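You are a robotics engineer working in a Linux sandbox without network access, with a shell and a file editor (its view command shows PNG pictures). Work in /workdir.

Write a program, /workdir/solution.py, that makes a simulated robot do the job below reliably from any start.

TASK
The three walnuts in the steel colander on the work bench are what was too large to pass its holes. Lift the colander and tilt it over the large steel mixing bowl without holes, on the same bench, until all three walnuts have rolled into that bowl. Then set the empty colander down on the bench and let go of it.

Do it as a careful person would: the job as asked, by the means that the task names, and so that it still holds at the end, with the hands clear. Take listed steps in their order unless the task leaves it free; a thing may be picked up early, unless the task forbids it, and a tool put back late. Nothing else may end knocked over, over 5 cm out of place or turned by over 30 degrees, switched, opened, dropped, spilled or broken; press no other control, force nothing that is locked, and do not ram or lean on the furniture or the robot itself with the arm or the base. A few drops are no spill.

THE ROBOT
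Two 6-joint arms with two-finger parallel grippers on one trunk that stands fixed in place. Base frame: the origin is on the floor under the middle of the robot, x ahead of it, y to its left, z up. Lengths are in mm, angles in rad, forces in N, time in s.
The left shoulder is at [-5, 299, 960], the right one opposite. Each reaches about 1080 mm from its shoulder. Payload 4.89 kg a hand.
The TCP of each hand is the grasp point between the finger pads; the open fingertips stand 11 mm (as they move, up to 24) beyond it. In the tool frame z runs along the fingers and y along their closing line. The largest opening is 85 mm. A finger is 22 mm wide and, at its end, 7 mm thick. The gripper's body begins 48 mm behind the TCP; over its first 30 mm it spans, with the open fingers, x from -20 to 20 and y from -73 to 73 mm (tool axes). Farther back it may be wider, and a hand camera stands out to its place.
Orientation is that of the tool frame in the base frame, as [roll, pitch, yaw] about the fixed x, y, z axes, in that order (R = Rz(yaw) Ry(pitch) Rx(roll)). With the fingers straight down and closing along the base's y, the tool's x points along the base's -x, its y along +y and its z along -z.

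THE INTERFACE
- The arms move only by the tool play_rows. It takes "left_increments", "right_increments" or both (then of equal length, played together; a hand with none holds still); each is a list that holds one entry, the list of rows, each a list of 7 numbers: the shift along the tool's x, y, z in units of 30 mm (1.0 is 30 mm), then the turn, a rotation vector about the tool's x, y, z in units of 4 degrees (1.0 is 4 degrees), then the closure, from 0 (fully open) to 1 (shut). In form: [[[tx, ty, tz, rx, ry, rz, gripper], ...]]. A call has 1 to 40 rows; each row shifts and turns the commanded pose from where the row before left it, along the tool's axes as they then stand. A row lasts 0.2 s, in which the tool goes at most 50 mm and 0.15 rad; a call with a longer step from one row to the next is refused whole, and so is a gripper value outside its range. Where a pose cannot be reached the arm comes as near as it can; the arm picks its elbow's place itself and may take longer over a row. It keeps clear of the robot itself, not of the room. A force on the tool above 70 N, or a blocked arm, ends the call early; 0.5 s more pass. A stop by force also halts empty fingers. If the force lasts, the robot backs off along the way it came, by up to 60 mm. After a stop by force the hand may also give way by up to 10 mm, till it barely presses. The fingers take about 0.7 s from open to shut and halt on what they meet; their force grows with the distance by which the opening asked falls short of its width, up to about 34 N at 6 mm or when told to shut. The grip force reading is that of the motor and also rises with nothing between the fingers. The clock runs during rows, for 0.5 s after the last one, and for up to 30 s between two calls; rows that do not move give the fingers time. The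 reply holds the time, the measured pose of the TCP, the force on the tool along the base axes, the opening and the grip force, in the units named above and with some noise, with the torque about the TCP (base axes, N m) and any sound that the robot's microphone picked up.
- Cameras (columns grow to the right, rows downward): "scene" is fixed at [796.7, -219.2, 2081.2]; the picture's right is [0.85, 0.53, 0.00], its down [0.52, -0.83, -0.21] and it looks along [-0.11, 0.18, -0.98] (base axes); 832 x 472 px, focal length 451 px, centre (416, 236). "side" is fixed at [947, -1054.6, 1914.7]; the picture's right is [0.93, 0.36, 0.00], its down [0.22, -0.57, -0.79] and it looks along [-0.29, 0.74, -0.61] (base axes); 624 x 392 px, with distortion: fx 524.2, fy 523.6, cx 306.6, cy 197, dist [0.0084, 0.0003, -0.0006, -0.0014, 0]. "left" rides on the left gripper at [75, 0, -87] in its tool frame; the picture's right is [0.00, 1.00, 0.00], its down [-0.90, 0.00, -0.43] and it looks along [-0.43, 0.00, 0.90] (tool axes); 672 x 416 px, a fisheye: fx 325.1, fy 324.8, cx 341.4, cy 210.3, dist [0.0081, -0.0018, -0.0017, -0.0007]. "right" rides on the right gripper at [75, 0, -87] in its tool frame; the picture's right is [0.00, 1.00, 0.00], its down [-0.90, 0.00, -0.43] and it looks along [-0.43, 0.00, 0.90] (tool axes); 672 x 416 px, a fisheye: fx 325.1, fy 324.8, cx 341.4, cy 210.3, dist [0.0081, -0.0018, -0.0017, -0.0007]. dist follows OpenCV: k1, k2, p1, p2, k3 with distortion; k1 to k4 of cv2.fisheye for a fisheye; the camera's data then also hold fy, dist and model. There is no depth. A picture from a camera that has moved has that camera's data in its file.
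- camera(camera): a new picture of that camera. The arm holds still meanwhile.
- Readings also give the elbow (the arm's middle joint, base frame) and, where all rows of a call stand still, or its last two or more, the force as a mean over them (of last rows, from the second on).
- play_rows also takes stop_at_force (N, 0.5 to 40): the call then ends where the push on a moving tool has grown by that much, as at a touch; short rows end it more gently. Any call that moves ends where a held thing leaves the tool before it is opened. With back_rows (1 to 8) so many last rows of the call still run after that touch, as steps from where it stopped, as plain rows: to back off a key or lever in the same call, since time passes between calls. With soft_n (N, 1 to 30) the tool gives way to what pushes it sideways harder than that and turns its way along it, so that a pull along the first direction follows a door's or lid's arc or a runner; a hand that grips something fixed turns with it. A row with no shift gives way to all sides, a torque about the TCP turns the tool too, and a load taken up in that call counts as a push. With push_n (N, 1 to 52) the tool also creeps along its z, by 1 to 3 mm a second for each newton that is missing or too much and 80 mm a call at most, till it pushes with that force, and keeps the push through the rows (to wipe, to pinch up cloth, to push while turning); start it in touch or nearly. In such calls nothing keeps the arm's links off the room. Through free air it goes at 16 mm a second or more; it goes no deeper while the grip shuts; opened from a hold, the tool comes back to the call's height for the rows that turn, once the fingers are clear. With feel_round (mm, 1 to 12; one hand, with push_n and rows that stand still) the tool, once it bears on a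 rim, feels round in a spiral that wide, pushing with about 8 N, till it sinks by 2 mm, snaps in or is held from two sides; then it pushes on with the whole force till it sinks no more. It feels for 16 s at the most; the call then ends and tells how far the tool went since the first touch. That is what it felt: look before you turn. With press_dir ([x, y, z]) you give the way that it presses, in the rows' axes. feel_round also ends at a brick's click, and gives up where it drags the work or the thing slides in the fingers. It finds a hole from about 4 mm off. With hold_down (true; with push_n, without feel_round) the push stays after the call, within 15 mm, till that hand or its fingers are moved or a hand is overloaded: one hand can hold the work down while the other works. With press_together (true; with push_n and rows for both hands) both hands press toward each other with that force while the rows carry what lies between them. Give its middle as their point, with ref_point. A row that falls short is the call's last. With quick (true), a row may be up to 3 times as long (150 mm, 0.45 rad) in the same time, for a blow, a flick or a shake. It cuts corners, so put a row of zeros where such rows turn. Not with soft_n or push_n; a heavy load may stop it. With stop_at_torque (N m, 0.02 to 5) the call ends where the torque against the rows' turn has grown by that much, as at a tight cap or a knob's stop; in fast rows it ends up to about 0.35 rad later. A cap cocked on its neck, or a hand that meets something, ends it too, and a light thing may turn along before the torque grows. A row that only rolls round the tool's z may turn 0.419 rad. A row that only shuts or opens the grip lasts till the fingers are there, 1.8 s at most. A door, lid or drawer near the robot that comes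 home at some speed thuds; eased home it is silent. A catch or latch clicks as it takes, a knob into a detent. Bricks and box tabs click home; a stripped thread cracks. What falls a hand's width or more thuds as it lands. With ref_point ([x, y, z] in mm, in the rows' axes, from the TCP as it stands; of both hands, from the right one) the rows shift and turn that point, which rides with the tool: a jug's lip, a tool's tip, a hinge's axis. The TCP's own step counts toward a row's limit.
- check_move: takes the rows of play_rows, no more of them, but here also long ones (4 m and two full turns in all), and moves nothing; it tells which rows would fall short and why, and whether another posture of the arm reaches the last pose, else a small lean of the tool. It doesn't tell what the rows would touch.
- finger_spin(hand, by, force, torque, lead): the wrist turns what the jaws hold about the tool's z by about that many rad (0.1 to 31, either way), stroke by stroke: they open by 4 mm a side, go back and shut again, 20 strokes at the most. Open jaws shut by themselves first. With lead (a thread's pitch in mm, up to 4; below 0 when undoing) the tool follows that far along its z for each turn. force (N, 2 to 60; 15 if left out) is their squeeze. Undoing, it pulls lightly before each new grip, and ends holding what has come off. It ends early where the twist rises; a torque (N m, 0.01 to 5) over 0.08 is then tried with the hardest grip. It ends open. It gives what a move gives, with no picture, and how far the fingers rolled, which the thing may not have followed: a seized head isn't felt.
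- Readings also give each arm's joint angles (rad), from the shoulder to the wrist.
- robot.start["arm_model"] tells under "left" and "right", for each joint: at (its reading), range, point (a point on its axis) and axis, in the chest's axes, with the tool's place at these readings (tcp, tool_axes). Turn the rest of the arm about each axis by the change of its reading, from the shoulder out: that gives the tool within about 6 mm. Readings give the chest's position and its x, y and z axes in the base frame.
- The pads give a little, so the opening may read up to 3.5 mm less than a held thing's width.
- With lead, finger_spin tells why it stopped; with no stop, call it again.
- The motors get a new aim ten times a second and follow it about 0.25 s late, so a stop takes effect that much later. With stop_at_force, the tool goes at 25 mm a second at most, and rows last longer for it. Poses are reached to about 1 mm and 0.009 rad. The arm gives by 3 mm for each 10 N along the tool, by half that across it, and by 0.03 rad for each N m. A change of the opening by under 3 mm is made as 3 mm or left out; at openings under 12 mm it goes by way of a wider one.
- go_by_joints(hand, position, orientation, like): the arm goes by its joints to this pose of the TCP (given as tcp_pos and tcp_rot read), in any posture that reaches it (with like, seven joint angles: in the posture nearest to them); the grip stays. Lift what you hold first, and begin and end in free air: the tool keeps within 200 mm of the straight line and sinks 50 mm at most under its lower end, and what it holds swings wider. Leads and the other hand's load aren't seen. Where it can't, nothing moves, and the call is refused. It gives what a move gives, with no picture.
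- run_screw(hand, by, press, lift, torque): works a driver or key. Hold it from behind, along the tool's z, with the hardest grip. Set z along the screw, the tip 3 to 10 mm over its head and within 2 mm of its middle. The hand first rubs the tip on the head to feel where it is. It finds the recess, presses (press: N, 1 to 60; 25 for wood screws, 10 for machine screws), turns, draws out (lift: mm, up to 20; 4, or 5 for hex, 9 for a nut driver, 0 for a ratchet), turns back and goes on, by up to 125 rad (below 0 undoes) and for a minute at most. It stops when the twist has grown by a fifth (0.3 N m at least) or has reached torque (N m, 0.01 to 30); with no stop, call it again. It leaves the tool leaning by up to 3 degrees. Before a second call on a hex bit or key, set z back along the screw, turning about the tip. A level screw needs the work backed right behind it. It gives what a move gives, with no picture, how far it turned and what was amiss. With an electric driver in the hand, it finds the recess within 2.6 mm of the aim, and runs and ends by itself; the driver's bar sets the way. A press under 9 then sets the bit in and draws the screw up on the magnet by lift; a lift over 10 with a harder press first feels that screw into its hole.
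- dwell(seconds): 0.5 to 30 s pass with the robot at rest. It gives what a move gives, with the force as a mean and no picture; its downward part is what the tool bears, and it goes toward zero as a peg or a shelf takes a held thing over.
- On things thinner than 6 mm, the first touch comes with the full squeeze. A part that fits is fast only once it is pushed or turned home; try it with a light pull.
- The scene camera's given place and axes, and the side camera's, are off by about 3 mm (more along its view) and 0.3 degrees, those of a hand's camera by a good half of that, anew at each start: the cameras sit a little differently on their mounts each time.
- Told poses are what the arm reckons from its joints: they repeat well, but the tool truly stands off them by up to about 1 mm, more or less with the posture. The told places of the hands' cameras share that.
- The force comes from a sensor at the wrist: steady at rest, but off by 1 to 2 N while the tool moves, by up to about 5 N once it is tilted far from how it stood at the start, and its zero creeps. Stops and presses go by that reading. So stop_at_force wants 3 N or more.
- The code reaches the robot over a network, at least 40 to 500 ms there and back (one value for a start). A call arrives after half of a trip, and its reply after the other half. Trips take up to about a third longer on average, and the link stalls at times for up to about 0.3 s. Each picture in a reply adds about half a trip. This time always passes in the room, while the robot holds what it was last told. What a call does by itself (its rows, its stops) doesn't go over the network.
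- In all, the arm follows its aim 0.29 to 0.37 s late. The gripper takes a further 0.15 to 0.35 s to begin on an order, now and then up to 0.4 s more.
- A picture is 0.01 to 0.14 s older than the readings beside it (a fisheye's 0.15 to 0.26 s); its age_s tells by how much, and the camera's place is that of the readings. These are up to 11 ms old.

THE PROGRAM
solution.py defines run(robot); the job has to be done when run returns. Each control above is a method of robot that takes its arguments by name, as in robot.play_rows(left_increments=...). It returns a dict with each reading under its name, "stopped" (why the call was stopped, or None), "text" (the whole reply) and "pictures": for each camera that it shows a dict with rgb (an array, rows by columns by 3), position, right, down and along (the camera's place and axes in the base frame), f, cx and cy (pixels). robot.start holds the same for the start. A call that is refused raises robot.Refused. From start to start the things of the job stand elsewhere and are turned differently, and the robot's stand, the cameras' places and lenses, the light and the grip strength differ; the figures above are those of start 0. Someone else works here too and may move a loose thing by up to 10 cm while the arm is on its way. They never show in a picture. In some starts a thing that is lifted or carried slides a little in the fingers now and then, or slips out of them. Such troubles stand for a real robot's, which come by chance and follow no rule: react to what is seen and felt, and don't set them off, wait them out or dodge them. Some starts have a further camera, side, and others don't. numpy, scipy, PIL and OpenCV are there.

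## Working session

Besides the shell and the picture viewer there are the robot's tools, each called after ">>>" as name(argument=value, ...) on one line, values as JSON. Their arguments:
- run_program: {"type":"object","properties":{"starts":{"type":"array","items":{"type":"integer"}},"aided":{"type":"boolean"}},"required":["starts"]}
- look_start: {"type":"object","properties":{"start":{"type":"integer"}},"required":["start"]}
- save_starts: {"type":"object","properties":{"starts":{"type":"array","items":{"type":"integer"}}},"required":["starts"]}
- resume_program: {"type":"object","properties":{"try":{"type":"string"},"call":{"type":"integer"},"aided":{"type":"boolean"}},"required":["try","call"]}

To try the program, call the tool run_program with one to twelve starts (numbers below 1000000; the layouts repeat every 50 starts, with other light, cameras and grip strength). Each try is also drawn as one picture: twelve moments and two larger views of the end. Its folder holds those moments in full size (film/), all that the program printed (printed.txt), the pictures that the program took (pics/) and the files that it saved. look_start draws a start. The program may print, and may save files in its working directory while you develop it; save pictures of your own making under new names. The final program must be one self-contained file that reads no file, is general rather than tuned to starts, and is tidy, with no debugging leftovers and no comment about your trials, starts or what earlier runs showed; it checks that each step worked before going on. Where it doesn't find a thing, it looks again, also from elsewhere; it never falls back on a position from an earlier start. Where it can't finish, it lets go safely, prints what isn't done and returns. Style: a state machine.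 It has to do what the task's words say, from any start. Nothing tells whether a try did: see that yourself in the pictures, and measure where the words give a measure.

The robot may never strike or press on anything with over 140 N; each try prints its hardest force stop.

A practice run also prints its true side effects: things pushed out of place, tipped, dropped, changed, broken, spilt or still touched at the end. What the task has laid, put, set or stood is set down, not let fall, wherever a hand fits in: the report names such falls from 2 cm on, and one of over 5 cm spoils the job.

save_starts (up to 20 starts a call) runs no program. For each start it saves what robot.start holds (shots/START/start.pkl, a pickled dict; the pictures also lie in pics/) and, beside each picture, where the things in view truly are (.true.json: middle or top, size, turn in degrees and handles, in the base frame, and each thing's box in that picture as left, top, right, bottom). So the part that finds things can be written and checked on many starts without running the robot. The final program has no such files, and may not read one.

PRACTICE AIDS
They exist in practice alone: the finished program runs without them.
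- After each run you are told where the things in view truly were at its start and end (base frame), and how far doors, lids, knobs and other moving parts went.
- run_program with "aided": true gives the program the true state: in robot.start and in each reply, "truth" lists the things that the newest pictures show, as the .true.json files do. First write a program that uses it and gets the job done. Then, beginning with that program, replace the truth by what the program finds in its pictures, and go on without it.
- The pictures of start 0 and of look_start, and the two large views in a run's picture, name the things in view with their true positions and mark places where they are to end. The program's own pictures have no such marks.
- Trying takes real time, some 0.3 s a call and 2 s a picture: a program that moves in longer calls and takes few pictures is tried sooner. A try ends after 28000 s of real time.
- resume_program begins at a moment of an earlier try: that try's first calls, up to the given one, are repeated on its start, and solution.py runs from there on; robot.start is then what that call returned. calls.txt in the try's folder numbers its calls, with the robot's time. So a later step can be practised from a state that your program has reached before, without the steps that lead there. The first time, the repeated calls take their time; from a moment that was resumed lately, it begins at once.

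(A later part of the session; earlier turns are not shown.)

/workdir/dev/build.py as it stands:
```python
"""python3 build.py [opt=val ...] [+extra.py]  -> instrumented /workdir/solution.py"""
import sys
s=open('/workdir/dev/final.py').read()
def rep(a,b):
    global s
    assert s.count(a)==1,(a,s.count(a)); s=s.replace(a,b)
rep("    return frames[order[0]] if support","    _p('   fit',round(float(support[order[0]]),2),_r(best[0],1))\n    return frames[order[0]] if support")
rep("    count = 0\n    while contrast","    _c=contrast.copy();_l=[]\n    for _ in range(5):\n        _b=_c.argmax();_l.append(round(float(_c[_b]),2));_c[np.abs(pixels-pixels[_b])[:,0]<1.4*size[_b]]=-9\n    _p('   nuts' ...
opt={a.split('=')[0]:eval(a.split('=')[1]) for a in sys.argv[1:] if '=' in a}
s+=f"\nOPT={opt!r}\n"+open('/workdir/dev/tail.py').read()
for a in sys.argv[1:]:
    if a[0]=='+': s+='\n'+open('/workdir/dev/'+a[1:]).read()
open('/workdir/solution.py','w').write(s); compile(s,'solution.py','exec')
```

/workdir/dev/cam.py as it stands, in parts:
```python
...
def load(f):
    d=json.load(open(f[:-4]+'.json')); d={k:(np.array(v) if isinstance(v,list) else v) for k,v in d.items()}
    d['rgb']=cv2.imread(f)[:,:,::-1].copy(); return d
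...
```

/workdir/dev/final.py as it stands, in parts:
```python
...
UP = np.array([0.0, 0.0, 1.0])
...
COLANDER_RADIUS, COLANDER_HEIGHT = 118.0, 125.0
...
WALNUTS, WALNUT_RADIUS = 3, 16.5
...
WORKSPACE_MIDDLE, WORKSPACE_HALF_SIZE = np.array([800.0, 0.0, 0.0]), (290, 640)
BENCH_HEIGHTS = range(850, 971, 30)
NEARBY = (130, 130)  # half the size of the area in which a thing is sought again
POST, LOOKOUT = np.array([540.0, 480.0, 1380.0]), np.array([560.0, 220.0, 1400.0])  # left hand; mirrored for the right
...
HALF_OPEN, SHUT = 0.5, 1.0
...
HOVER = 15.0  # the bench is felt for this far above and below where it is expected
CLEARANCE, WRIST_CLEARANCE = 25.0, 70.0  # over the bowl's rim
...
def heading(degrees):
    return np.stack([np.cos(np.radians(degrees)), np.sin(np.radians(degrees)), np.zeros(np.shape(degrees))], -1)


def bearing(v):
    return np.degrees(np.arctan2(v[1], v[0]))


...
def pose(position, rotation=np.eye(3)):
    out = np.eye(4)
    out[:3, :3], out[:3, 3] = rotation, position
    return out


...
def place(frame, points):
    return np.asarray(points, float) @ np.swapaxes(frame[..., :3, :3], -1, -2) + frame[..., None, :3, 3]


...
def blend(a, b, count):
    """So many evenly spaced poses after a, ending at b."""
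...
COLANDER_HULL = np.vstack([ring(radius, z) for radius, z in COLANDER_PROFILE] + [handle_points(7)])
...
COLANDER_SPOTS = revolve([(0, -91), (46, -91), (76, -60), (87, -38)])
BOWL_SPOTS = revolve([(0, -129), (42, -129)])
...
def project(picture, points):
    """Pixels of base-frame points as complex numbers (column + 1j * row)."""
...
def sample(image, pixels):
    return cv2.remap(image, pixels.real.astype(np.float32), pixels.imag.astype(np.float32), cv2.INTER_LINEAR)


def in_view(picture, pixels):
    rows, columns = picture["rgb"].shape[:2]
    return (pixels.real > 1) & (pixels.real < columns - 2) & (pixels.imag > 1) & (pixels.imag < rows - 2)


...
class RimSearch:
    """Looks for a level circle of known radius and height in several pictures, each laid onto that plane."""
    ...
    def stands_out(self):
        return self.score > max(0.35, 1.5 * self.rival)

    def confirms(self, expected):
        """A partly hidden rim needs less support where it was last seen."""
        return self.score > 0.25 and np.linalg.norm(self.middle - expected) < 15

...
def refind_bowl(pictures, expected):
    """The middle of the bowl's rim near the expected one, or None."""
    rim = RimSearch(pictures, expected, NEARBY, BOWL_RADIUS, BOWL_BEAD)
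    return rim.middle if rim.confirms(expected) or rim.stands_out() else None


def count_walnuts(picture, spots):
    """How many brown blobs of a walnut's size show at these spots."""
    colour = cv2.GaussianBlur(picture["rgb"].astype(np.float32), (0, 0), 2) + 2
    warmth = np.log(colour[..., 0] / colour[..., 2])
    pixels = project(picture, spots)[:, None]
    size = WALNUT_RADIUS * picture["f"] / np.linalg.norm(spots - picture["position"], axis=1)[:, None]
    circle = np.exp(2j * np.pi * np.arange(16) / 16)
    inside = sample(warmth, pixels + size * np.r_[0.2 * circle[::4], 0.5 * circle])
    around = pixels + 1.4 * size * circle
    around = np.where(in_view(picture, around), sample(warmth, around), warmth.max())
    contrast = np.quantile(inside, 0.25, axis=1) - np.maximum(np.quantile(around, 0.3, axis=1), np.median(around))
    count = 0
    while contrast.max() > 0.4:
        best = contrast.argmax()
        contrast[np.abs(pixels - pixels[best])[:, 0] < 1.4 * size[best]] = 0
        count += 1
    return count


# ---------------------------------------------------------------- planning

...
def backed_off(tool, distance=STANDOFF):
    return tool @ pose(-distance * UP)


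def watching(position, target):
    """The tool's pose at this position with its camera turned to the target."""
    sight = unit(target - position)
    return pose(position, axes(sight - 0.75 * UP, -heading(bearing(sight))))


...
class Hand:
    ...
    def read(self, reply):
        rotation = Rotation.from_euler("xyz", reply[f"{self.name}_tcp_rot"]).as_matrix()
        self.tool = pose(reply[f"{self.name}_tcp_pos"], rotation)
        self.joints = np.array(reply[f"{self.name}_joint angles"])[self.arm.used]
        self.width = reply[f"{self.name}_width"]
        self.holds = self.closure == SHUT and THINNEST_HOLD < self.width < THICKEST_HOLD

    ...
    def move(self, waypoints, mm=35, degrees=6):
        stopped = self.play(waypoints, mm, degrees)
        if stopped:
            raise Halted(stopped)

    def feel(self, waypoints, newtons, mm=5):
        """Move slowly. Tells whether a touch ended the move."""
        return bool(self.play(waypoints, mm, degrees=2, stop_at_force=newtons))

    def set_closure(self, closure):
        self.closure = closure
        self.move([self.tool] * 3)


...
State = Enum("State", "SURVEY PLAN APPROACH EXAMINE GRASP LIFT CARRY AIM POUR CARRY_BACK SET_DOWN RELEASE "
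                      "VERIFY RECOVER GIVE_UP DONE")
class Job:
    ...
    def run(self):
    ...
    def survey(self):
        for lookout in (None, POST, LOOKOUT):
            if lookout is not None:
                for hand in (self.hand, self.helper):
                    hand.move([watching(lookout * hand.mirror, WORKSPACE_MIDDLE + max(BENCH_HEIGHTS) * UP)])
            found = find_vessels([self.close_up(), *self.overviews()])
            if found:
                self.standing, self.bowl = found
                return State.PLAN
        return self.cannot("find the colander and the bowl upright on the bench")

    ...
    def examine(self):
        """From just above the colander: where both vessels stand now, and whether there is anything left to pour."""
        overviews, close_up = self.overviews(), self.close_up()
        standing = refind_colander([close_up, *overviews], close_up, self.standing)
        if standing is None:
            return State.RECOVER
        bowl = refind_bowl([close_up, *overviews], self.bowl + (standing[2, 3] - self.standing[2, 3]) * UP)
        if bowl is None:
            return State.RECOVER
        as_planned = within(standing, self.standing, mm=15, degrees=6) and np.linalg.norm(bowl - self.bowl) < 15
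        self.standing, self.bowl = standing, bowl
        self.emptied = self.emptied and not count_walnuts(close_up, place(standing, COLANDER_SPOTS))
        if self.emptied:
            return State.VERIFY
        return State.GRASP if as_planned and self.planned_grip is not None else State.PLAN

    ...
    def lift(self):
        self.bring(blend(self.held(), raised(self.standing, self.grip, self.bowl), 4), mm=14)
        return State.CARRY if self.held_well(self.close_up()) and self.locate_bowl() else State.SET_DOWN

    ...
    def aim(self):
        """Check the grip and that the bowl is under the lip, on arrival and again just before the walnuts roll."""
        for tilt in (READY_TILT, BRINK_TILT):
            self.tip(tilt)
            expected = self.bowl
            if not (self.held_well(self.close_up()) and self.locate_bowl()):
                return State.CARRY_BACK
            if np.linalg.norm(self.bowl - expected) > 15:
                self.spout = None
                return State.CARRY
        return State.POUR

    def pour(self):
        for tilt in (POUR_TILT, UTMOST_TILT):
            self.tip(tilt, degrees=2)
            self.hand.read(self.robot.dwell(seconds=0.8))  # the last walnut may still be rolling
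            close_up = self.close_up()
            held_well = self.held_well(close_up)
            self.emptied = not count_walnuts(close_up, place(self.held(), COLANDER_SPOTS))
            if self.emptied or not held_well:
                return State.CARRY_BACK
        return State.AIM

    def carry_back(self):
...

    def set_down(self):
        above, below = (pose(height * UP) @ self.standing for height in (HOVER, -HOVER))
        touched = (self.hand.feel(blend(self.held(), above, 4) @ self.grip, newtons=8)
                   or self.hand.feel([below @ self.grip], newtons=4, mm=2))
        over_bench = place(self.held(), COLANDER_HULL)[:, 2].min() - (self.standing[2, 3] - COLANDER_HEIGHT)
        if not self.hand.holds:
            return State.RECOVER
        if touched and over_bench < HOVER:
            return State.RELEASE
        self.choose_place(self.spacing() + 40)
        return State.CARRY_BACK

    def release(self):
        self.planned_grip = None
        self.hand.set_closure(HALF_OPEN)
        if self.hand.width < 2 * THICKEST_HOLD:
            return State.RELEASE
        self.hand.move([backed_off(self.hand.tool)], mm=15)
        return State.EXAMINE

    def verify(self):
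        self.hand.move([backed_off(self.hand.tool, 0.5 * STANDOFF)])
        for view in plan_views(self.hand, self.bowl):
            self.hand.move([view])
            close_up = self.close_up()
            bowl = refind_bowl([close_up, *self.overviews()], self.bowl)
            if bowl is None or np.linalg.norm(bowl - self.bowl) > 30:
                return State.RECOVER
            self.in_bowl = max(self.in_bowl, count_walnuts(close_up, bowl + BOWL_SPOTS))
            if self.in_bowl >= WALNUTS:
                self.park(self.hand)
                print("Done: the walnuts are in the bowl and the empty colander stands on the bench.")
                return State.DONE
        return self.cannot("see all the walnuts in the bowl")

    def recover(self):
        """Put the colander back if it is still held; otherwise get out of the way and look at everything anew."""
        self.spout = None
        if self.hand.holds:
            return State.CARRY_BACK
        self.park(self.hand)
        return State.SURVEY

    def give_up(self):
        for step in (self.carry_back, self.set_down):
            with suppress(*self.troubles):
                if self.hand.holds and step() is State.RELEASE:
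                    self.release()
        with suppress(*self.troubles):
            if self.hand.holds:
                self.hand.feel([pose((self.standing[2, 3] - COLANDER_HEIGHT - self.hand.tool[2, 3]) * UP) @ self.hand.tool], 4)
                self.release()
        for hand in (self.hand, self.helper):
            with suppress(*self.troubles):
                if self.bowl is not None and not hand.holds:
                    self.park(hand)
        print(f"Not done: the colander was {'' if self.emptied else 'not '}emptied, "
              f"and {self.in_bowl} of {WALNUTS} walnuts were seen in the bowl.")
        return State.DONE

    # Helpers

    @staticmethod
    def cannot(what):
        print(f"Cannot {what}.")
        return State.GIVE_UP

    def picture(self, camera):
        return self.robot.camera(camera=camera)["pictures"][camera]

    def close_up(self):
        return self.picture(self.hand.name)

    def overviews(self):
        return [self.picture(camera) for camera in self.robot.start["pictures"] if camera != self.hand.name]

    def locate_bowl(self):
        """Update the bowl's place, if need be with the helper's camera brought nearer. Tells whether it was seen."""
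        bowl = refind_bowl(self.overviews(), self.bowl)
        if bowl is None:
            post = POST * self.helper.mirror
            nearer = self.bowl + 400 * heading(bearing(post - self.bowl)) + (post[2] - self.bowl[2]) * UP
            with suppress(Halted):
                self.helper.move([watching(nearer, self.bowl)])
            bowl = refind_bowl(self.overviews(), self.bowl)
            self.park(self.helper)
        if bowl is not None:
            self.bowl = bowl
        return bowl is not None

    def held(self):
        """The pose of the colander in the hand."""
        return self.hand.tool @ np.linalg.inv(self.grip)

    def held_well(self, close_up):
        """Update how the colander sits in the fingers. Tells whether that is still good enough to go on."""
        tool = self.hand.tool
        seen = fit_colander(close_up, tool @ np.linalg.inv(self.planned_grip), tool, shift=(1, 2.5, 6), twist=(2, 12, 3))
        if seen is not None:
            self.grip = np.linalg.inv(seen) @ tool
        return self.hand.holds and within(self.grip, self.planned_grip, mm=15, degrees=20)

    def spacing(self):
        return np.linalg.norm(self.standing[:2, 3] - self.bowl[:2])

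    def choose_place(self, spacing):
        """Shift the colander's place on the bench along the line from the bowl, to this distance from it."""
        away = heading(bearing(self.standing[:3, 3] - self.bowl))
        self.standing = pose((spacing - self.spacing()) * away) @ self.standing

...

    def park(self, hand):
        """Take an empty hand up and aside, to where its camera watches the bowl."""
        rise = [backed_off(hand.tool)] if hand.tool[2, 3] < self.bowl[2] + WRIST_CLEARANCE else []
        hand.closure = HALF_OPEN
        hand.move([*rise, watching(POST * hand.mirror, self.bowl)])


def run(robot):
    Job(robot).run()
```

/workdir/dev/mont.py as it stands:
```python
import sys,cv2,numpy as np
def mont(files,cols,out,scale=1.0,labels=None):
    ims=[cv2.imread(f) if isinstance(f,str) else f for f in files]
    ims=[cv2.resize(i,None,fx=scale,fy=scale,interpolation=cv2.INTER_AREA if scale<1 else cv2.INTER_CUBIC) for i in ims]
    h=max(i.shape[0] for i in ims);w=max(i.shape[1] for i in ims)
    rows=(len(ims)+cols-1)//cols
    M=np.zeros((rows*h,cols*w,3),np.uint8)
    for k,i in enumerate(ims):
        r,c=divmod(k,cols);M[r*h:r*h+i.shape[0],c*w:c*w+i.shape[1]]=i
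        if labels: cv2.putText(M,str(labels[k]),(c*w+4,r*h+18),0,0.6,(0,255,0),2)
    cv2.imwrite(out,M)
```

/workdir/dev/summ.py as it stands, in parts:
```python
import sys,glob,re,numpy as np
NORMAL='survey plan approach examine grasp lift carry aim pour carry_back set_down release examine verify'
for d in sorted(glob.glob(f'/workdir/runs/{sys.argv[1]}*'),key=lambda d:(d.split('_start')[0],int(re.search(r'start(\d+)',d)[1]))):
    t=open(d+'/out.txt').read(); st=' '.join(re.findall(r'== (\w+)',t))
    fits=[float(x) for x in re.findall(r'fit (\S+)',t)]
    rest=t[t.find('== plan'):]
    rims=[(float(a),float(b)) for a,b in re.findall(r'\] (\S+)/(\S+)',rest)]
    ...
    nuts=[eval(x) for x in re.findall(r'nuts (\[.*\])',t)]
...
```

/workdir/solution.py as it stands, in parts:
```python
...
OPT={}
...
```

```bash
cd /workdir/dev; python3 - <<'EOF'
s=open('final.py').read()
def rep(a,b):
    global s
    assert s.count(a)==1,a; s=s.replace(a,b)
def between(a,b,new):
    global s
    i=s.index(a); j=s.index(b,i); s=s[:i]+new+s[j:]
between('def count_walnuts(','# ---------------------------------------------------------------- planning','''def count_walnuts(picture, spots, least_contrast, black_tint):
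    """How many blobs of a walnut's size at these spots are browner than the steel around them."""
    colour = cv2.GaussianBlur(picture["rgb"].astype(np.float32), (0, 0), 2) + 2
    warmth = np.log((colour[..., 0] + black_tint) / (colour[..., 2] - black_tint))
    pixels = project(picture, spots)[:, None]
    size = WALNUT_RADIUS * picture["f"] / np.linalg.norm(spots - picture["position"], axis=1)[:, None]
    circle = np.exp(2j * np.pi * np.arange(16) / 16)
    inside = sample(warmth, pixels + size * np.r_[0.2 * circle[::4], 0.55 * circle])
    around = pixels + 1.4 * size * circle
    around = np.where(in_view(picture, around), sample(warmth, around), warmth.max())
    contrast = np.quantile(inside, 0.25, axis=1) - np.maximum(np.quantile(around, 0.3, axis=1), np.median(around))
    count = 0
    while contrast.max() > least_contrast:
        best = contrast.argmax()
        contrast[np.abs(pixels - pixels[best])[:, 0] < 1.7 * size[best]] = 0
        count += 1
    return count


def walnuts_in_colander(picture, colander):
    return count_walnuts(picture, place(colander, COLANDER_SPOTS), least_contrast=0.45, black_tint=0)


def walnuts_in_bowl(picture, bowl):
    """A walnut in the shadow of the bowl's wall looks black, so black is taken for brown here."""
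    return count_walnuts(picture, bowl + BOWL_SPOTS, least_contrast=0.3, black_tint=1)


''')
rep('count_walnuts(close_up, place(standing, COLANDER_SPOTS))','walnuts_in_colander(close_up, standing)')
rep('count_walnuts(close_up, place(self.held(), COLANDER_SPOTS))','walnuts_in_colander(close_up, self.held())')
rep('count_walnuts(close_up, bowl + BOWL_SPOTS)','walnuts_in_bowl(close_up, bowl)')
between('    def set_down(self):','    def release(self):','''    def set_down(self):
        touched = self.lower()
        if not self.hand.holds:
            return State.RECOVER
        over_bench = place(self.held(), COLANDER_HULL)[:, 2].min() - (self.standing[2, 3] - COLANDER_HEIGHT)
        if touched and over_bench < 10:
            return State.RELEASE
        self.choose_place(self.spacing() + 40)
        return State.CARRY_BACK

''')
between('    def recover(self):','    # Helpers','''    def recover(self):
        """Put the colander back if it is still held; otherwise get out of the way and look at everything anew."""
        self.spout = None
        if self.hand.holds:
            return State.SET_DOWN if self.over_its_place() else State.CARRY_BACK
        self.park(self.hand)
        return State.SURVEY

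    def give_up(self):
        """Let go of the colander once something bears it, clear the hands and say how far the job got."""
        with suppress(*self.troubles):
            if self.hand.holds and not self.over_its_place():
                self.carry_back()
        with suppress(*self.troubles):
            if self.hand.holds and self.lower():
                self.release()
        for hand in (self.hand, self.helper):
            with suppress(*self.troubles):
                if not hand.holds:
                    self.park(hand)
        goals = {"emptying the colander": self.emptied,
                 f"seeing all {WALNUTS} walnuts in the bowl ({self.in_bowl} seen)": self.in_bowl >= WALNUTS,
                 "setting the colander down": not self.hand.holds}
        print("Not done:", "; ".join(goal for goal, reached in goals.items() if not reached) or "clearing the hands")
        return State.DONE

''')
rep('''    def spacing(self):''','''    def over_its_place(self):
        return np.linalg.norm(self.held()[:2, 3] - self.standing[:2, 3]) < 30

    def spacing(self):''')
between('    def park(self, hand):','def run(robot)','''    def lower(self):
        """Level the colander and feel for the bench under its place. Tells whether it touched anything."""
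        above, below = (pose(height * UP) @ self.standing for height in (HOVER, -HOVER))
        return (self.hand.feel(blend(self.held(), above, 4) @ self.grip, newtons=8)
                or self.hand.feel([below @ self.grip], newtons=4, mm=2))

    def park(self, hand, spot=POST):
        """Take an empty hand up and aside, to where its camera watches the bowl."""
        if hand.closure != HALF_OPEN:
            hand.set_closure(HALF_OPEN)
        target = WORKSPACE_MIDDLE + max(BENCH_HEIGHTS) * UP if self.bowl is None else self.bowl
        rise = [backed_off(hand.tool)] if hand.tool[2, 3] < target[2] + WRIST_CLEARANCE else []
        hand.move([*rise, watching(spot * hand.mirror, target)])


''')
rep('''        for lookout in (None, POST, LOOKOUT):
            if lookout is not None:
                for hand in (self.hand, self.helper):
                    hand.move([watching(lookout * hand.mirror, WORKSPACE_MIDDLE + max(BENCH_HEIGHTS) * UP)])
''','''        """Find both vessels: from where the hands are, or else with the hands and their cameras moved."""
        for spot in (None, POST, LOOKOUT):
            if spot is not None:
                self.park(self.hand, spot)
                self.park(self.helper, spot)
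''')
open('final.py','w').write(s)
EOF
python3 build.py; cat > t_noside.py <<'EOF'
import glob,re,sys,pickle,itertools
from final import *
from cam import load
for d in sorted(glob.glob(f'../runs/{sys.argv[1]}*')):
    t=open(d+'/out.txt').read(); log=pickle.load(open(d+'/log.pkl','rb')); fs=[f for f in sorted(glob.glob(d+'/pics/*.png')) if '/000' not in f]
    b=np.array(eval(re.findall(r'R100 (\[.*?\])',t)[-1])); o=[]
    for (st,_),G in itertools.groupby(zip(log,fs),lambda x:(x[0]['state'],x[0]['t'])):
        if st not in('lift','aim'): continue
        P=[load(f) for e,f in G if e['cam'] in('scene','right')]
        r=RimSearch(P,b,NEARBY,100,1)
        o.append(f"{st} {np.linalg.norm(r.middle-b):3.0f} {r.score:.2f}/{r.rival:.2f} {'S' if r.stands_out() else '-'}{'C' if r.confirms(b) else '-'}")
    print(d[-2:],*o,sep='   ')
EOF
python3 t_noside.py '01[123]'
```

```text
t9   lift   6 0.68/0.25 SC   aim   1 0.47/0.25 SC   aim   2 0.46/0.33 -C
10   lift  10 0.46/0.25 SC   aim   4 0.43/0.27 SC   aim   5 0.40/0.23 SC
11   lift   2 0.64/0.31 SC   aim   1 0.64/0.20 SC   aim   1 0.56/0.26 SC
12   lift   4 0.52/0.22 SC   aim   7 0.68/0.23 SC   aim  11 0.52/0.23 SC
13   lift   8 0.45/0.25 SC   aim   1 0.58/0.27 SC   aim   0 0.56/0.25 SC
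14   lift   9 0.40/0.20 SC   aim   9 0.46/0.24 SC   aim  10 0.45/0.31 -C
15   lift   7 0.65/0.28 SC   aim   7 0.56/0.25 SC   aim   7 0.55/0.23 SC
16   lift   9 0.61/0.25 SC   aim  10 0.61/0.34 SC   aim   8 0.57/0.23 SC
17   lift   4 0.64/0.21 SC   aim   3 0.66/0.21 SC   aim   4 0.65/0.20 SC
18   lift   7 0.64/0.23 SC   aim   6 0.51/0.22 SC   aim   5 0.51/0.22 SC
19   lift   4 0.60/0.23 SC   aim   4 0.64/0.18 SC   aim   4 0.65/0.20 SC
20   lift   9 0.59/0.22 SC   aim   9 0.46/0.22 SC   aim   7 0.51/0.22 SC
21   lift   5 0.47/0.21 SC   aim   5 0.53/0.30 SC   aim   7 0.47/0.27 SC
22   lift   6 0.80/0.23 SC   aim   5 0.48/0.39 -C   aim   5 0.42/0.23 SC
23   lift   8 0.51/0.24 SC   aim   9 0.55/0.24 SC   aim   7 0.57/0.29 SC
24   lift   7 0.40/0.27 -C   aim   4 0.52/0.33 SC   aim   3 0.54/0.26 SC
25   lift   2 0.66/0.21 SC   aim   3 0.67/0.34 SC   aim   3 0.67/0.25 SC
26   lift   6 0.75/0.25 SC   aim   6 0.43/0.20 SC   aim   6 0.35/0.24 -C
27   lift   2 0.44/0.30 -C   aim   3 0.68/0.27 SC   aim   3 0.69/0.26 SC
28   lift   6 0.62/0.24 SC   aim   2 0.43/0.24 SC   aim   3 0.40/0.27 -C
29   lift   9 0.34/0.25 -C   aim   7 0.62/0.28 SC   aim   8 0.60/0.24 SC
30   lift   3 0.53/0.30 SC   aim   4 0.58/0.25 SC   aim   2 0.58/0.22 SC
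31   lift   6 0.73/0.24 SC   aim   6 0.55/0.24 SC   aim   6 0.57/0.23 SC
32   lift   3 0.60/0.23 SC   aim   1 0.49/0.28 SC   aim   2 0.38/0.28 -C
33   lift   4 0.59/0.23 SC   aim   4 0.72/0.21 SC   aim   4 0.67/0.25 SC
```

```bash
cd /workdir/dev; sed -i 's/np.linalg.norm(self.middle - expected) < 15/np.linalg.norm(self.middle - expected) < 20/' final.py; python3 - <<'EOF'
import pickle
T={i:pickle.load(open(f'../shots/{i}/start.pkl','rb')) for i in range(40)}
T={i:list(map(float,[*S['left_tcp_pos'],*S['right_tcp_pos'],*S['pictures']['scene']['position'].round()])) for i,S in T.items()}
open('ids.py','w').write(f'_IDS={T!r}\n')
EOF
cat > inject.py <<'EOF'
_run0=run
def run(robot):
    S=robot.start; v=np.r_[S['left_tcp_pos'],S['right_tcp_pos'],S['pictures']['scene']['position']]
    sc=OPT['sc'].get(min(_IDS,key=lambda i:np.linalg.norm(_IDS[i]-v)),''); print('scenario',sc); G=globals(); n=Counter()
    def patch(o,name,f):
        old=o[name] if isinstance(o,dict) else getattr(o,name)
        def g(*a,**k):
            n[name]+=1; return f(old,n[name],*a,**k)
        o.__setitem__(name,g) if isinstance(o,dict) else setattr(o,name,g)
    if sc=='blind':
        patch(Job,'overviews',lambda old,i,s:[s.picture(s.helper.name)] if s.robot.state in('lift','aim','carry_back') else old(s))
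    if sc=='lose':
        def f(old,i,s,poses,**k):
            if i==1:
                s.hand.move([pose(10*UP)@s.hand.tool],mm=10); s.hand.set_closure(.6); s.hand.move([backed_off(s.hand.tool,60)]); s.hand.set_closure(SHUT)
            return old(s,poses,**k)
        patch(Job,'bring',f)
    if sc=='fetch':
        patch(G,'plan_grips',lambda old,i,h,st,b:[] if h.name=='left' and np.linalg.norm(st[:3,3]-b)>310 else old(h,st,b))
        patch(G,'plan_pour',lambda old,i,a,*r:None if a.side<0 else old(a,*r))
    if sc=='right':
        patch(G,'plan_grips',lambda old,i,h,st,b:[] if h.name=='left' else old(h,st,b))
    if sc=='othergrip':
        patch(G,'plan_grips',lambda old,i,h,st,b:[g for g in old(h,st,b) if g[1][1,3]<0])
    if sc=='miss':
        patch(G,'find_vessels',lambda old,i,p:(old(p),None)[i<3])
        patch(G,'refind_colander',lambda old,i,*a:pose(28*heading(130)*(i<=2))@old(*a))
    if sc=='stuck':
        patch(G,'walnuts_in_colander',lambda old,i,*a:old(*a)+(i<3))
        patch(G,'refind_bowl',lambda old,i,*a:old(*a)+[0,40*(i==4),0])
    if sc=='giveup':
        patch(Job,'pour',lambda old,i,s:s.cannot('test'))
    if sc=='refuse':
        def f(old,i,s,*a,**k):
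            if i==3: raise robot.Refused('test')
            return old(s,*a,**k)
        patch(Job,'tip',f)
    _run0(robot)
EOF
python3 build.py noside=1 "sc={34:'blind',35:'lose',36:'fetch',37:'right',38:'miss',39:'stuck',1:'giveup',2:'refuse',3:'othergrip'}" +ids.py +inject.py
```

```text
(no output)
```

>>> run_program(starts=[34,35,36,37,38,39,1,2,3], aided=true)

```text
start 34: the program ran to its end; ended at 165 s after 95 calls; force stops 0; side effects: none; picture: runs/014_start34/film.png
truly, at the start (base frame, mm): colander middle [730.0, -200.0, 972.0], turned 0.0 degrees; mixer bowl middle [737.0, 214.0, 985.0], turned 179.0 degrees; walnut middle [754.0, -185.0, 945.0], turned -90.0 degrees; walnut middle [698.0, -187.0, 944.0], turned -88.0 degrees; walnut middle [734.0, -225.0, 945.0], turned -87.0 degrees
truly, at the end (base frame, mm): colander middle [722.0, -200.0, 972.0], turned -3.0 degrees; mixer bowl middle [737.0, 214.0, 985.0], turned 179.0 degrees; walnut middle [720.0, -154.0, 945.0], turned -134.0 degrees; walnut middle [690.0, -166.0, 944.0], turned -76.0 degrees; walnut middle [717.0, -180.0, 946.0], turned -46.0 degrees
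truly, parts that move: waffle iron switch slides from 0 (shut) to 12 (open) mm: 0 at the start, 0 to 0 on the way, 0 at the end; top baking drawer slides from 0 (shut) to 430 (open) mm: 0 at the start, 0 to 0 on the way, 0 at the end; frother button slides from 0 (shut) to 3 (open) mm: -0 at the start, -0 to -0 on the way, -0 at the end
scenario blind
Cannot get past EXAMINE.
Not done: emptying the colander; seeing all 3 walnuts in the bowl (0 seen)

start 35: the program ran to its end; ended at 101 s after 64 calls; force stops 0; side effects: none; picture: runs/014_start35/film.png
truly, at the start (base frame, mm): colander middle [730.0, -250.0, 972.0], turned 0.0 degrees; mixer bowl middle [732.0, 61.0, 985.0], turned -92.0 degrees; walnut middle [754.0, -236.0, 945.0], turned -90.0 degrees; walnut middle [698.0, -237.0, 944.0], turned -88.0 degrees; walnut middle [734.0, -275.0, 945.0], turned -87.0 degrees
truly, at the end (base frame, mm): colander middle [728.0, -249.0, 972.0], turned 1.0 degrees; mixer bowl middle [732.0, 61.0, 985.0], turned -92.0 degrees; walnut middle [742.0, 110.0, 931.0], turned 149.0 degrees; walnut middle [733.0, 45.0, 932.0], turned -50.0 degrees; walnut middle [758.0, 65.0, 931.0], turned 103.0 degrees
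truly, parts that move: waffle iron switch slides from 0 (shut) to 12 (open) mm: 0 at the start, 0 to 0 on the way, 0 at the end; egg boiler switch slides from 0 (shut) to 12 (open) mm: 0 at the start, 0 to 0 on the way, 0 at the end; egg boiler lid turns from 0 (shut) to 105 (open) degrees: -0 at the start, -0 to -0 on the way, -0 at the end
scenario lose
LIFT was interrupted: the colander left the fingers
Done: the walnuts are in the bowl and the empty colander stands on the bench.

start 36: the program ran to its end; ended at 134 s after 70 calls; force stops 0; side effects: none; picture: runs/014_start36/film.png
truly, at the start (base frame, mm): colander middle [780.0, -200.0, 972.0], turned 0.0 degrees; mixer bowl middle [793.0, 164.0, 985.0], turned 86.0 degrees; walnut middle [804.0, -185.0, 945.0], turned -90.0 degrees; walnut middle [748.0, -187.0, 944.0], turned -88.0 degrees; walnut middle [784.0, -225.0, 945.0], turned -87.0 degrees
truly, at the end (base frame, mm): colander middle [785.0, -125.0, 972.0], turned 2.0 degrees; mixer bowl middle [793.0, 164.0, 985.0], turned 86.0 degrees; walnut middle [806.0, 156.0, 925.0], turned -11.0 degrees; walnut middle [815.0, 123.0, 928.0], turned 32.0 degrees; walnut middle [766.0, 161.0, 930.0], turned 25.0 degrees
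truly, parts that move: waffle iron switch slides from 0 (shut) to 12 (open) mm: 0 at the start, 0 to 0 on the way, 0 at the end; top baking drawer slides from 0 (shut) to 430 (open) mm: 0 at the start, 0 to 0 on the way, 0 at the end; egg boiler switch slides from 0 (shut) to 12 (open) mm: 0 at the start, 0 to 0 on the way, 0 at the end; egg boiler lid turns from 0 (shut) to 105 (open) degrees: -0 at the start, -0 to -0 on the way, -0 at the end
scenario fetch
Done: the walnuts are in the bowl and the empty colander stands on the bench.

start 37: the program ran to its end; ended at 85 s after 46 calls; force stops 0; side effects: none; picture: runs/014_start37/film.png
truly, at the start (base frame, mm): colander middle [780.0, -250.0, 972.0], turned 0.0 degrees; mixer bowl middle [745.0, 13.0, 985.0], turned 98.0 degrees; walnut middle [804.0, -236.0, 945.0], turned -90.0 degrees; walnut middle [748.0, -237.0, 944.0], turned -88.0 degrees; walnut middle [784.0, -275.0, 945.0], turned -87.0 degrees
truly, at the end (base frame, mm): colander middle [781.0, -272.0, 972.0], turned 0.0 degrees; mixer bowl middle [745.0, 13.0, 985.0], turned 98.0 degrees; walnut middle [762.0, 14.0, 925.0], turned 24.0 degrees; walnut middle [766.0, -27.0, 928.0], turned 113.0 degrees; walnut middle [728.0, -4.0, 930.0], turned -91.0 degrees
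truly, parts that move: top coffee drawer slides from 0 (shut) to 430 (open) mm: 0 at the start, 0 to 0 on the way, 0 at the end; waffle iron switch slides from 0 (shut) to 12 (open) mm: 0 at the start, 0 to 0 on the way, 0 at the end
scenario right
Done: the walnuts are in the bowl and the empty colander stands on the bench.

start 38: the program ran to its end; ended at 101 s after 73 calls; force stops 0; side effects: none; picture: runs/014_start38/film.png
truly, at the start (base frame, mm): colander middle [730.0, -200.0, 972.0], turned 0.0 degrees; mixer bowl middle [747.0, 125.0, 985.0], turned -93.0 degrees; walnut middle [754.0, -186.0, 945.0], turned -90.0 degrees; walnut middle [698.0, -187.0, 944.0], turned -88.0 degrees; walnut middle [734.0, -225.0, 945.0], turned -87.0 degrees
truly, at the end (base frame, mm): colander middle [730.0, -201.0, 972.0], turned 0.0 degrees; mixer bowl middle [747.0, 125.0, 985.0], turned -93.0 degrees; walnut middle [738.0, 116.0, 926.0], turned -174.0 degrees; walnut middle [758.0, 171.0, 931.0], turned 39.0 degrees; walnut middle [734.0, 148.0, 930.0], turned 109.0 degrees
truly, parts that move: waffle iron switch slides from 0 (shut) to 12 (open) mm: 0 at the start, 0 to 0 on the way, 0 at the end; egg boiler lid turns from 0 (shut) to 105 (open) degrees: -0 at the start, -0 to -0 on the way, -0 at the end; waffle iron lid turns from 0 (shut) to 100 (open) degrees: -0 at the start, -0 to -0 on the way, -0 at the end; egg boiler switch slides from 0 (shut) to 12 (open) mm: 0 at the start, 0 to 0 on the way, 0 at the end
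scenario miss
Done: the walnuts are in the bowl and the empty colander stands on the bench.

start 39: the program ran to its end; ended at 102 s after 74 calls; force stops 0; side effects: none; picture: runs/014_start39/film.png
truly, at the start (base frame, mm): colander middle [680.0, -200.0, 972.0], turned 0.0 degrees; mixer bowl middle [665.0, 92.0, 985.0], turned 169.0 degrees; walnut middle [704.0, -186.0, 945.0], turned -90.0 degrees; walnut middle [648.0, -187.0, 944.0], turned -88.0 degrees; walnut middle [684.0, -225.0, 945.0], turned -87.0 degrees
truly, at the end (base frame, mm): colander middle [683.0, -301.0, 972.0], turned 0.0 degrees; mixer bowl middle [665.0, 92.0, 985.0], turned 169.0 degrees; walnut middle [661.0, 91.0, 929.0], turned 127.0 degrees; walnut middle [684.0, 66.0, 928.0], turned 72.0 degrees; walnut middle [711.0, 72.0, 933.0], turned 72.0 degrees
truly, parts that move: waffle iron switch slides from 0 (shut) to 12 (open) mm: 0 at the start, 0 to 0 on the way, 0 at the end; egg boiler switch slides from 0 (shut) to 12 (open) mm: 0 at the start, 0 to 0 on the way, 0 at the end; egg boiler lid turns from 0 (shut) to 105 (open) degrees: -0 at the start, -0 to -0 on the way, -0 at the end
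scenario stuck
Done: the walnuts are in the bowl and the empty colander stands on the bench.

start 1: the program ran to its end; ended at 70 s after 36 calls; force stops 0; side effects: none; picture: runs/014_start1/film.png
truly, at the start (base frame, mm): colander middle [730.0, -150.0, 972.0], turned 0.0 degrees; mixer bowl middle [706.0, 135.0, 985.0], turned 73.0 degrees; walnut middle [754.0, -136.0, 945.0], turned -90.0 degrees; walnut middle [698.0, -137.0, 944.0], turned -88.0 degrees; walnut middle [734.0, -175.0, 945.0], turned -87.0 degrees
truly, at the end (base frame, mm): colander middle [730.0, -154.0, 972.0], turned 0.0 degrees; mixer bowl middle [706.0, 135.0, 985.0], turned 73.0 degrees; walnut middle [694.0, -181.0, 947.0], turned 50.0 degrees; walnut middle [677.0, -156.0, 948.0], turned 137.0 degrees; walnut middle [721.0, -199.0, 947.0], turned -155.0 degrees
truly, parts that move: waffle iron switch slides from 0 (shut) to 12 (open) mm: 0 at the start, 0 to 0 on the way, 0 at the end; egg boiler switch slides from 0 (shut) to 12 (open) mm: 0 at the start, 0 to 0 on the way, 0 at the end; egg boiler lid turns from 0 (shut) to 105 (open) degrees: -0 at the start, -0 to -0 on the way, -0 at the end
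scenario giveup
Cannot test.
Not done: emptying the colander; seeing all 3 walnuts in the bowl (0 seen)

start 2: the program ran to its end; ended at 123 s after 79 calls; force stops 0; side effects: none; picture: runs/014_start2/film.png
truly, at the start (base frame, mm): colander middle [680.0, -150.0, 972.0], turned 0.0 degrees; mixer bowl middle [680.0, 147.0, 985.0], turned -102.0 degrees; walnut middle [704.0, -136.0, 945.0], turned -90.0 degrees; walnut middle [648.0, -137.0, 944.0], turned -88.0 degrees; walnut middle [684.0, -175.0, 945.0], turned -87.0 degrees
truly, at the end (base frame, mm): colander middle [677.0, -152.0, 972.0], turned 0.0 degrees; mixer bowl middle [680.0, 147.0, 985.0], turned -102.0 degrees; walnut middle [667.0, 139.0, 930.0], turned -39.0 degrees; walnut middle [696.0, 189.0, 930.0], turned 90.0 degrees; walnut middle [710.0, 154.0, 929.0], turned 109.0 degrees
truly, parts that move: waffle iron switch slides from 0 (shut) to 12 (open) mm: 0 at the start, 0 to 0 on the way, 0 at the end; egg boiler switch slides from 0 (shut) to 12 (open) mm: 0 at the start, 0 to 0 on the way, 0 at the end; egg boiler lid turns from 0 (shut) to 105 (open) degrees: -0 at the start, -0 to -0 on the way, -0 at the end
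scenario refuse
POUR was interrupted: test
Done: the walnuts are in the bowl and the empty colander stands on the bench.

start 3: the program ran to its end; ended at 74 s after 46 calls; force stops 0; side effects: none; picture: runs/014_start3/film.png
truly, at the start (base frame, mm): colander middle [730.0, -150.0, 972.0], turned 0.0 degrees; mixer bowl middle [694.0, 157.0, 985.0], turned -1.0 degrees; walnut middle [754.0, -135.0, 945.0], turned -90.0 degrees; walnut middle [698.0, -137.0, 944.0], turned -88.0 degrees; walnut middle [734.0, -175.0, 945.0], turned -87.0 degrees
truly, at the end (base frame, mm): colander middle [726.0, -152.0, 972.0], turned 0.0 degrees; mixer bowl middle [694.0, 157.0, 985.0], turned -1.0 degrees; walnut middle [704.0, 137.0, 929.0], turned 49.0 degrees; walnut middle [682.0, 185.0, 931.0], turned 51.0 degrees; walnut middle [665.0, 131.0, 930.0], turned 161.0 degrees
truly, parts that move: top coffee drawer slides from 0 (shut) to 430 (open) mm: 0 at the start, 0 to 0 on the way, 0 at the end; waffle iron switch slides from 0 (shut) to 12 (open) mm: 0 at the start, 0 to 0 on the way, 0 at the end
scenario othergrip
Done: the walnuts are in the bowl and the empty colander stands on the bench.
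```

```bash
cd /workdir/dev; python3 summ.py 014
```

```text
014_start1 [('l', '150')] ['[-70.0, -150.0]'] fit 0.25 rim (0.7, 0.3) held [3.1, 1.2, 4.7] nuts [] None 
      survey plan approach examine grasp lift carry aim give_up carry_back release
014_start2 [('l', '130'), ('l', '130')] ['[-90.0, -152.0]', '[-90.0, -151.0]'] fit 0.17 rim (0.53, 0.32) held [4.3, 7.8, 4.4] nuts [0.18, 0.15] [0.81, 0.54] 
      survey plan approach examine grasp lift carry aim pour recover carry_back set_down release examine plan approach examine grasp lift carry aim pour carry_back set_down release examine verify EXC Refused('test')
014_start3 [('r', '-130')] ['[90.0, 151.0]'] fit 0.21 rim (0.61, 0.25) held [4.0, 2.3, 4.4] nuts [0.17, 0.13] [0.6, 0.22] 
014_start34 [('l', '110'), ('l', '110'), ('l', '110'), ('l', '110'), ('l', '110')] [] fit 0.31 rim (0.15, 0.15) held [3.3, 1.4, 4.3] nuts [] None 
      survey plan approach examine grasp lift set_down release examine plan approach examine grasp lift set_down release examine plan approach examine grasp lift set_down release examine plan approach examine grasp lift set_down release examine plan approach give_up
014_start35 [('l', '130'), ('l', '130')] ['[-90.0, -152.0]'] fit 0.26 rim (0.31, 0.3) held [3.1, 2.4, 4.8] nuts [0.15, 0.07] [1.02, 0.34] 
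      survey plan approach examine grasp lift recover survey plan approach examine grasp lift carry aim pour carry_back set_down release examine verify EXC Halted('the colander left the fingers')
014_start36 [('r', '130'), ('l', '150')] ['None', '[-70.0, -152.0]'] fit 0.24 rim (0.44, 0.28) held [4.3, 3.3, 4.8] nuts [0.12, 0.08] [1.0, 0.16] 
      survey plan approach examine grasp lift carry carry_back set_down release examine plan approach examine grasp lift carry aim pour carry_back set_down release examine verify
014_start37 [('r', '-130')] ['[90.0, 151.0]'] fit 0.18 rim (0.52, 0.26) held [2.8, 3.9, 4.8] nuts [0.16, 0.11] [0.62, 0.06] 
014_start38 [('l', '130'), ('l', '130'), ('l', '130')] ['[-90.0, -151.0]'] fit 0.26 rim (0.44, 0.26) held [2.7, 2.6, 4.3] nuts [0.17, 0.14] [0.84, 0.76] 
      survey plan approach examine plan approach examine grasp release examine plan approach examine grasp lift carry aim pour carry_back set_down release examine verify
014_start39 [('l', '150')] ['[-70.0, -151.0]', '[-70.0, -152.0]', '[-70.0, -152.0]'] fit 0.26 rim (0.62, 0.26) held [3.1, 1.6, 4.4] nuts [0.1, 0.09, 0.12, 0.09] [0.59, 0.4] 
      survey plan approach examine grasp lift carry aim carry aim carry aim pour aim pour carry_back set_down release examine verify
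```

```bash
cd /workdir/dev; sed -n '/== set_down/,/== verify/p' ../runs/014_start39/out.txt | cut -c1-120; grep TRUTH ../runs/014_start39/out.txt | tail -1; grep -m1 -A9 '== lift' ../runs/014_start34/out.txt | cut -c1-90; python3 - <<'EOF'
import glob,pickle
from mont import *
d='../runs/014_start34'; log=pickle.load(open(d+'/log.pkl','rb')); fs=[f for f in sorted(glob.glob(d+'/pics/*.png')) if '/000' not in f]
S=[(f,f"{e['state']} {e['cam']} {e['t']}") for e,f in zip(log,fs) if e['state']=='lift'][:3]
d='../runs/014_start35'; log=pickle.load(open(d+'/log.pkl','rb')); fs=[f for f in sorted(glob.glob(d+'/pics/*.png')) if '/000' not in f]
S+=[(f,f"{e['state']} {e['cam']} {e['t']}") for e,f in zip(log,fs) if e['state']=='aim' and e['cam']!='scene'][:3]
mont([s[0] for s in S],3,'m1.png',0.7,[s[1] for s in S])
EOF
```

```text
== set_down t=78.3
   left t=85.6 at [586.0, -148.0, 1026.0] err [1.7, 0.2] F [0.5, 0.4, -3.3] T [0.14, 0.41, -0.03] w 4.4  
   left t=88.5 at [586.0, -147.0, 1008.0] err [12.9, 0.4] F [0.4, -0.2, -1.0] T [0.2, 0.28, -0.01] w 4.4 stopped in row 
== release t=88.5
   left t=90.4 at [588.0, -147.0, 1008.0] err [1.4, 0.4] F [-0.2, 0.4, 0.0] T [-0.06, -0.03, -0.01] w 42.9  
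   left t=92.5 at [566.0, -133.0, 1105.0] err [0.3, 0.0] F [0.3, 0.5, -0.4] T [-0.07, 0.04, -0.03] w 42.9  
== examine t=92.5
   TRUTH [('col', [680.0, -202.0, 972.0], -1.0, 0), ('mix', [665.0, 92.0, 985.0], 169.0, 0)]
   rim R118 [680.0, -202.0, 1035.0] 1.52/0.27
   fit 0.58 [-0.1, 0.1, -0.1, 0.1, -0.0, -0.1]
   rim R100 [686.0, 87.0, 1059.0] 0.85/0.31
   nuts [0.09, 0.08, 0.07, 0.07, 0.07]
   standing [679.0, -201.0, 1034.0] yaw -1 tilt 0 bowl [686.0, 87.0, 1059.0] cpu 0.4
== verify t=92.5
   TRUTH [('col', [683.0, -301.0, 972.0], 0.0, 0), ('mix', [665.0, 92.0, 985.0], 169.0, 0)]
== lift t=19.3
   left t=23.0 at [702.0, -112.0, 1160.0] err [1.4, 0.5] F [0.9, 0.8, -5.2] T [0.25, 0.23,
   fit 0.31 [-0.2, 0.6, 0.4, 0.3, -0.1, -0.0]
   held True [0.2, -1.6, -2.5] [-0.6, 0.8, 0.1] w 4.0
   rim R100 [716.0, 114.0, 1058.0] 0.15/0.15
   right t=26.6 at [639.0, -168.0, 1380.0] err [0.8, 0.5] F [0.9, 0.5, -2.6] T [0.16, 0.08
   rim R100 [816.0, 194.0, 1058.0] 0.13/0.12
   right t=29.7 at [540.0, -480.0, 1378.0] err [1.5, 0.3] F [1.0, 1.3, -2.4] T [0.12, 0.1,
== set_down t=29.7
   left t=36.1 at [696.0, -99.0, 1023.0] err [0.5, 0.5] F [0.4, -0.1, -3.8] T [0.4, 0.17, 
```

View /workdir/dev/m1.png

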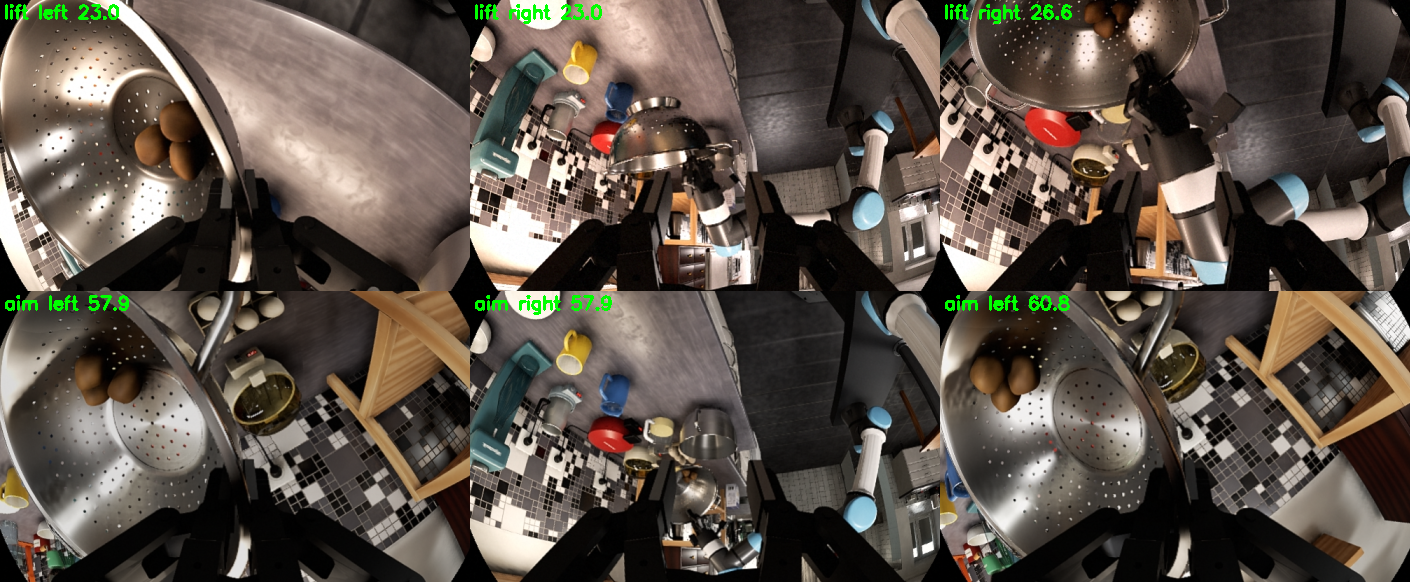

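```bash
cd /workdir/dev; python3 - <<'EOF'
s=open('final.py').read()
def rep(a,b):
    global s
    assert s.count(a)==1,a; s=s.replace(a,b)
def between(a,b,new):
    global s
    i=s.index(a); j=s.index(b,i); s=s[:i]+new+s[j:]
rep("return State.CARRY if self.held_well(self.close_up()) and self.locate_bowl() else State.SET_DOWN","return State.CARRY if self.held_well(self.close_up()) else State.SET_DOWN")
rep('''            if not (self.held_well(self.close_up()) and self.locate_bowl()):
''','''            if not (self.held_well(self.close_up()) and (self.locate_bowl() or self.locate_bowl_from_near())):
''')
between('    def locate_bowl(self):','    def held(self):','''    def locate_bowl(self):
        """Update the bowl's place. Tells whether it was seen."""
        bowl = refind_bowl(self.overviews(), self.bowl)
        if bowl is not None:
            self.bowl = bowl
        return bowl is not None

    def locate_bowl_from_near(self):
        """The same, with the helper's camera brought in from its post and taken back again."""
        to_post = POST * self.helper.mirror - self.bowl
        with suppress(Halted):
            self.helper.move([watching(self.bowl + 380 * heading(bearing(to_post)) + to_post[2] * UP, self.bowl)])
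        seen = self.locate_bowl()
        self.park(self.helper)
        return seen

''')
open('final.py','w').write(s)
EOF
cat >> inject.py <<'EOF'
EOF
sed -i "s/if sc=='othergrip':/if sc=='leftother':\n        patch(G,'plan_grips',lambda old,i,h,st,b:[g for g in old(h,st,b) if g[1][1,3]<0 and h.name=='left'])\n    if sc=='othergrip':/" inject.py
python3 build.py noside=1 "sc={34:'blind',4:'blind',5:'blind',17:'leftother',20:'leftother',22:'right'}" +ids.py +inject.py
```

```text
(no output)
```

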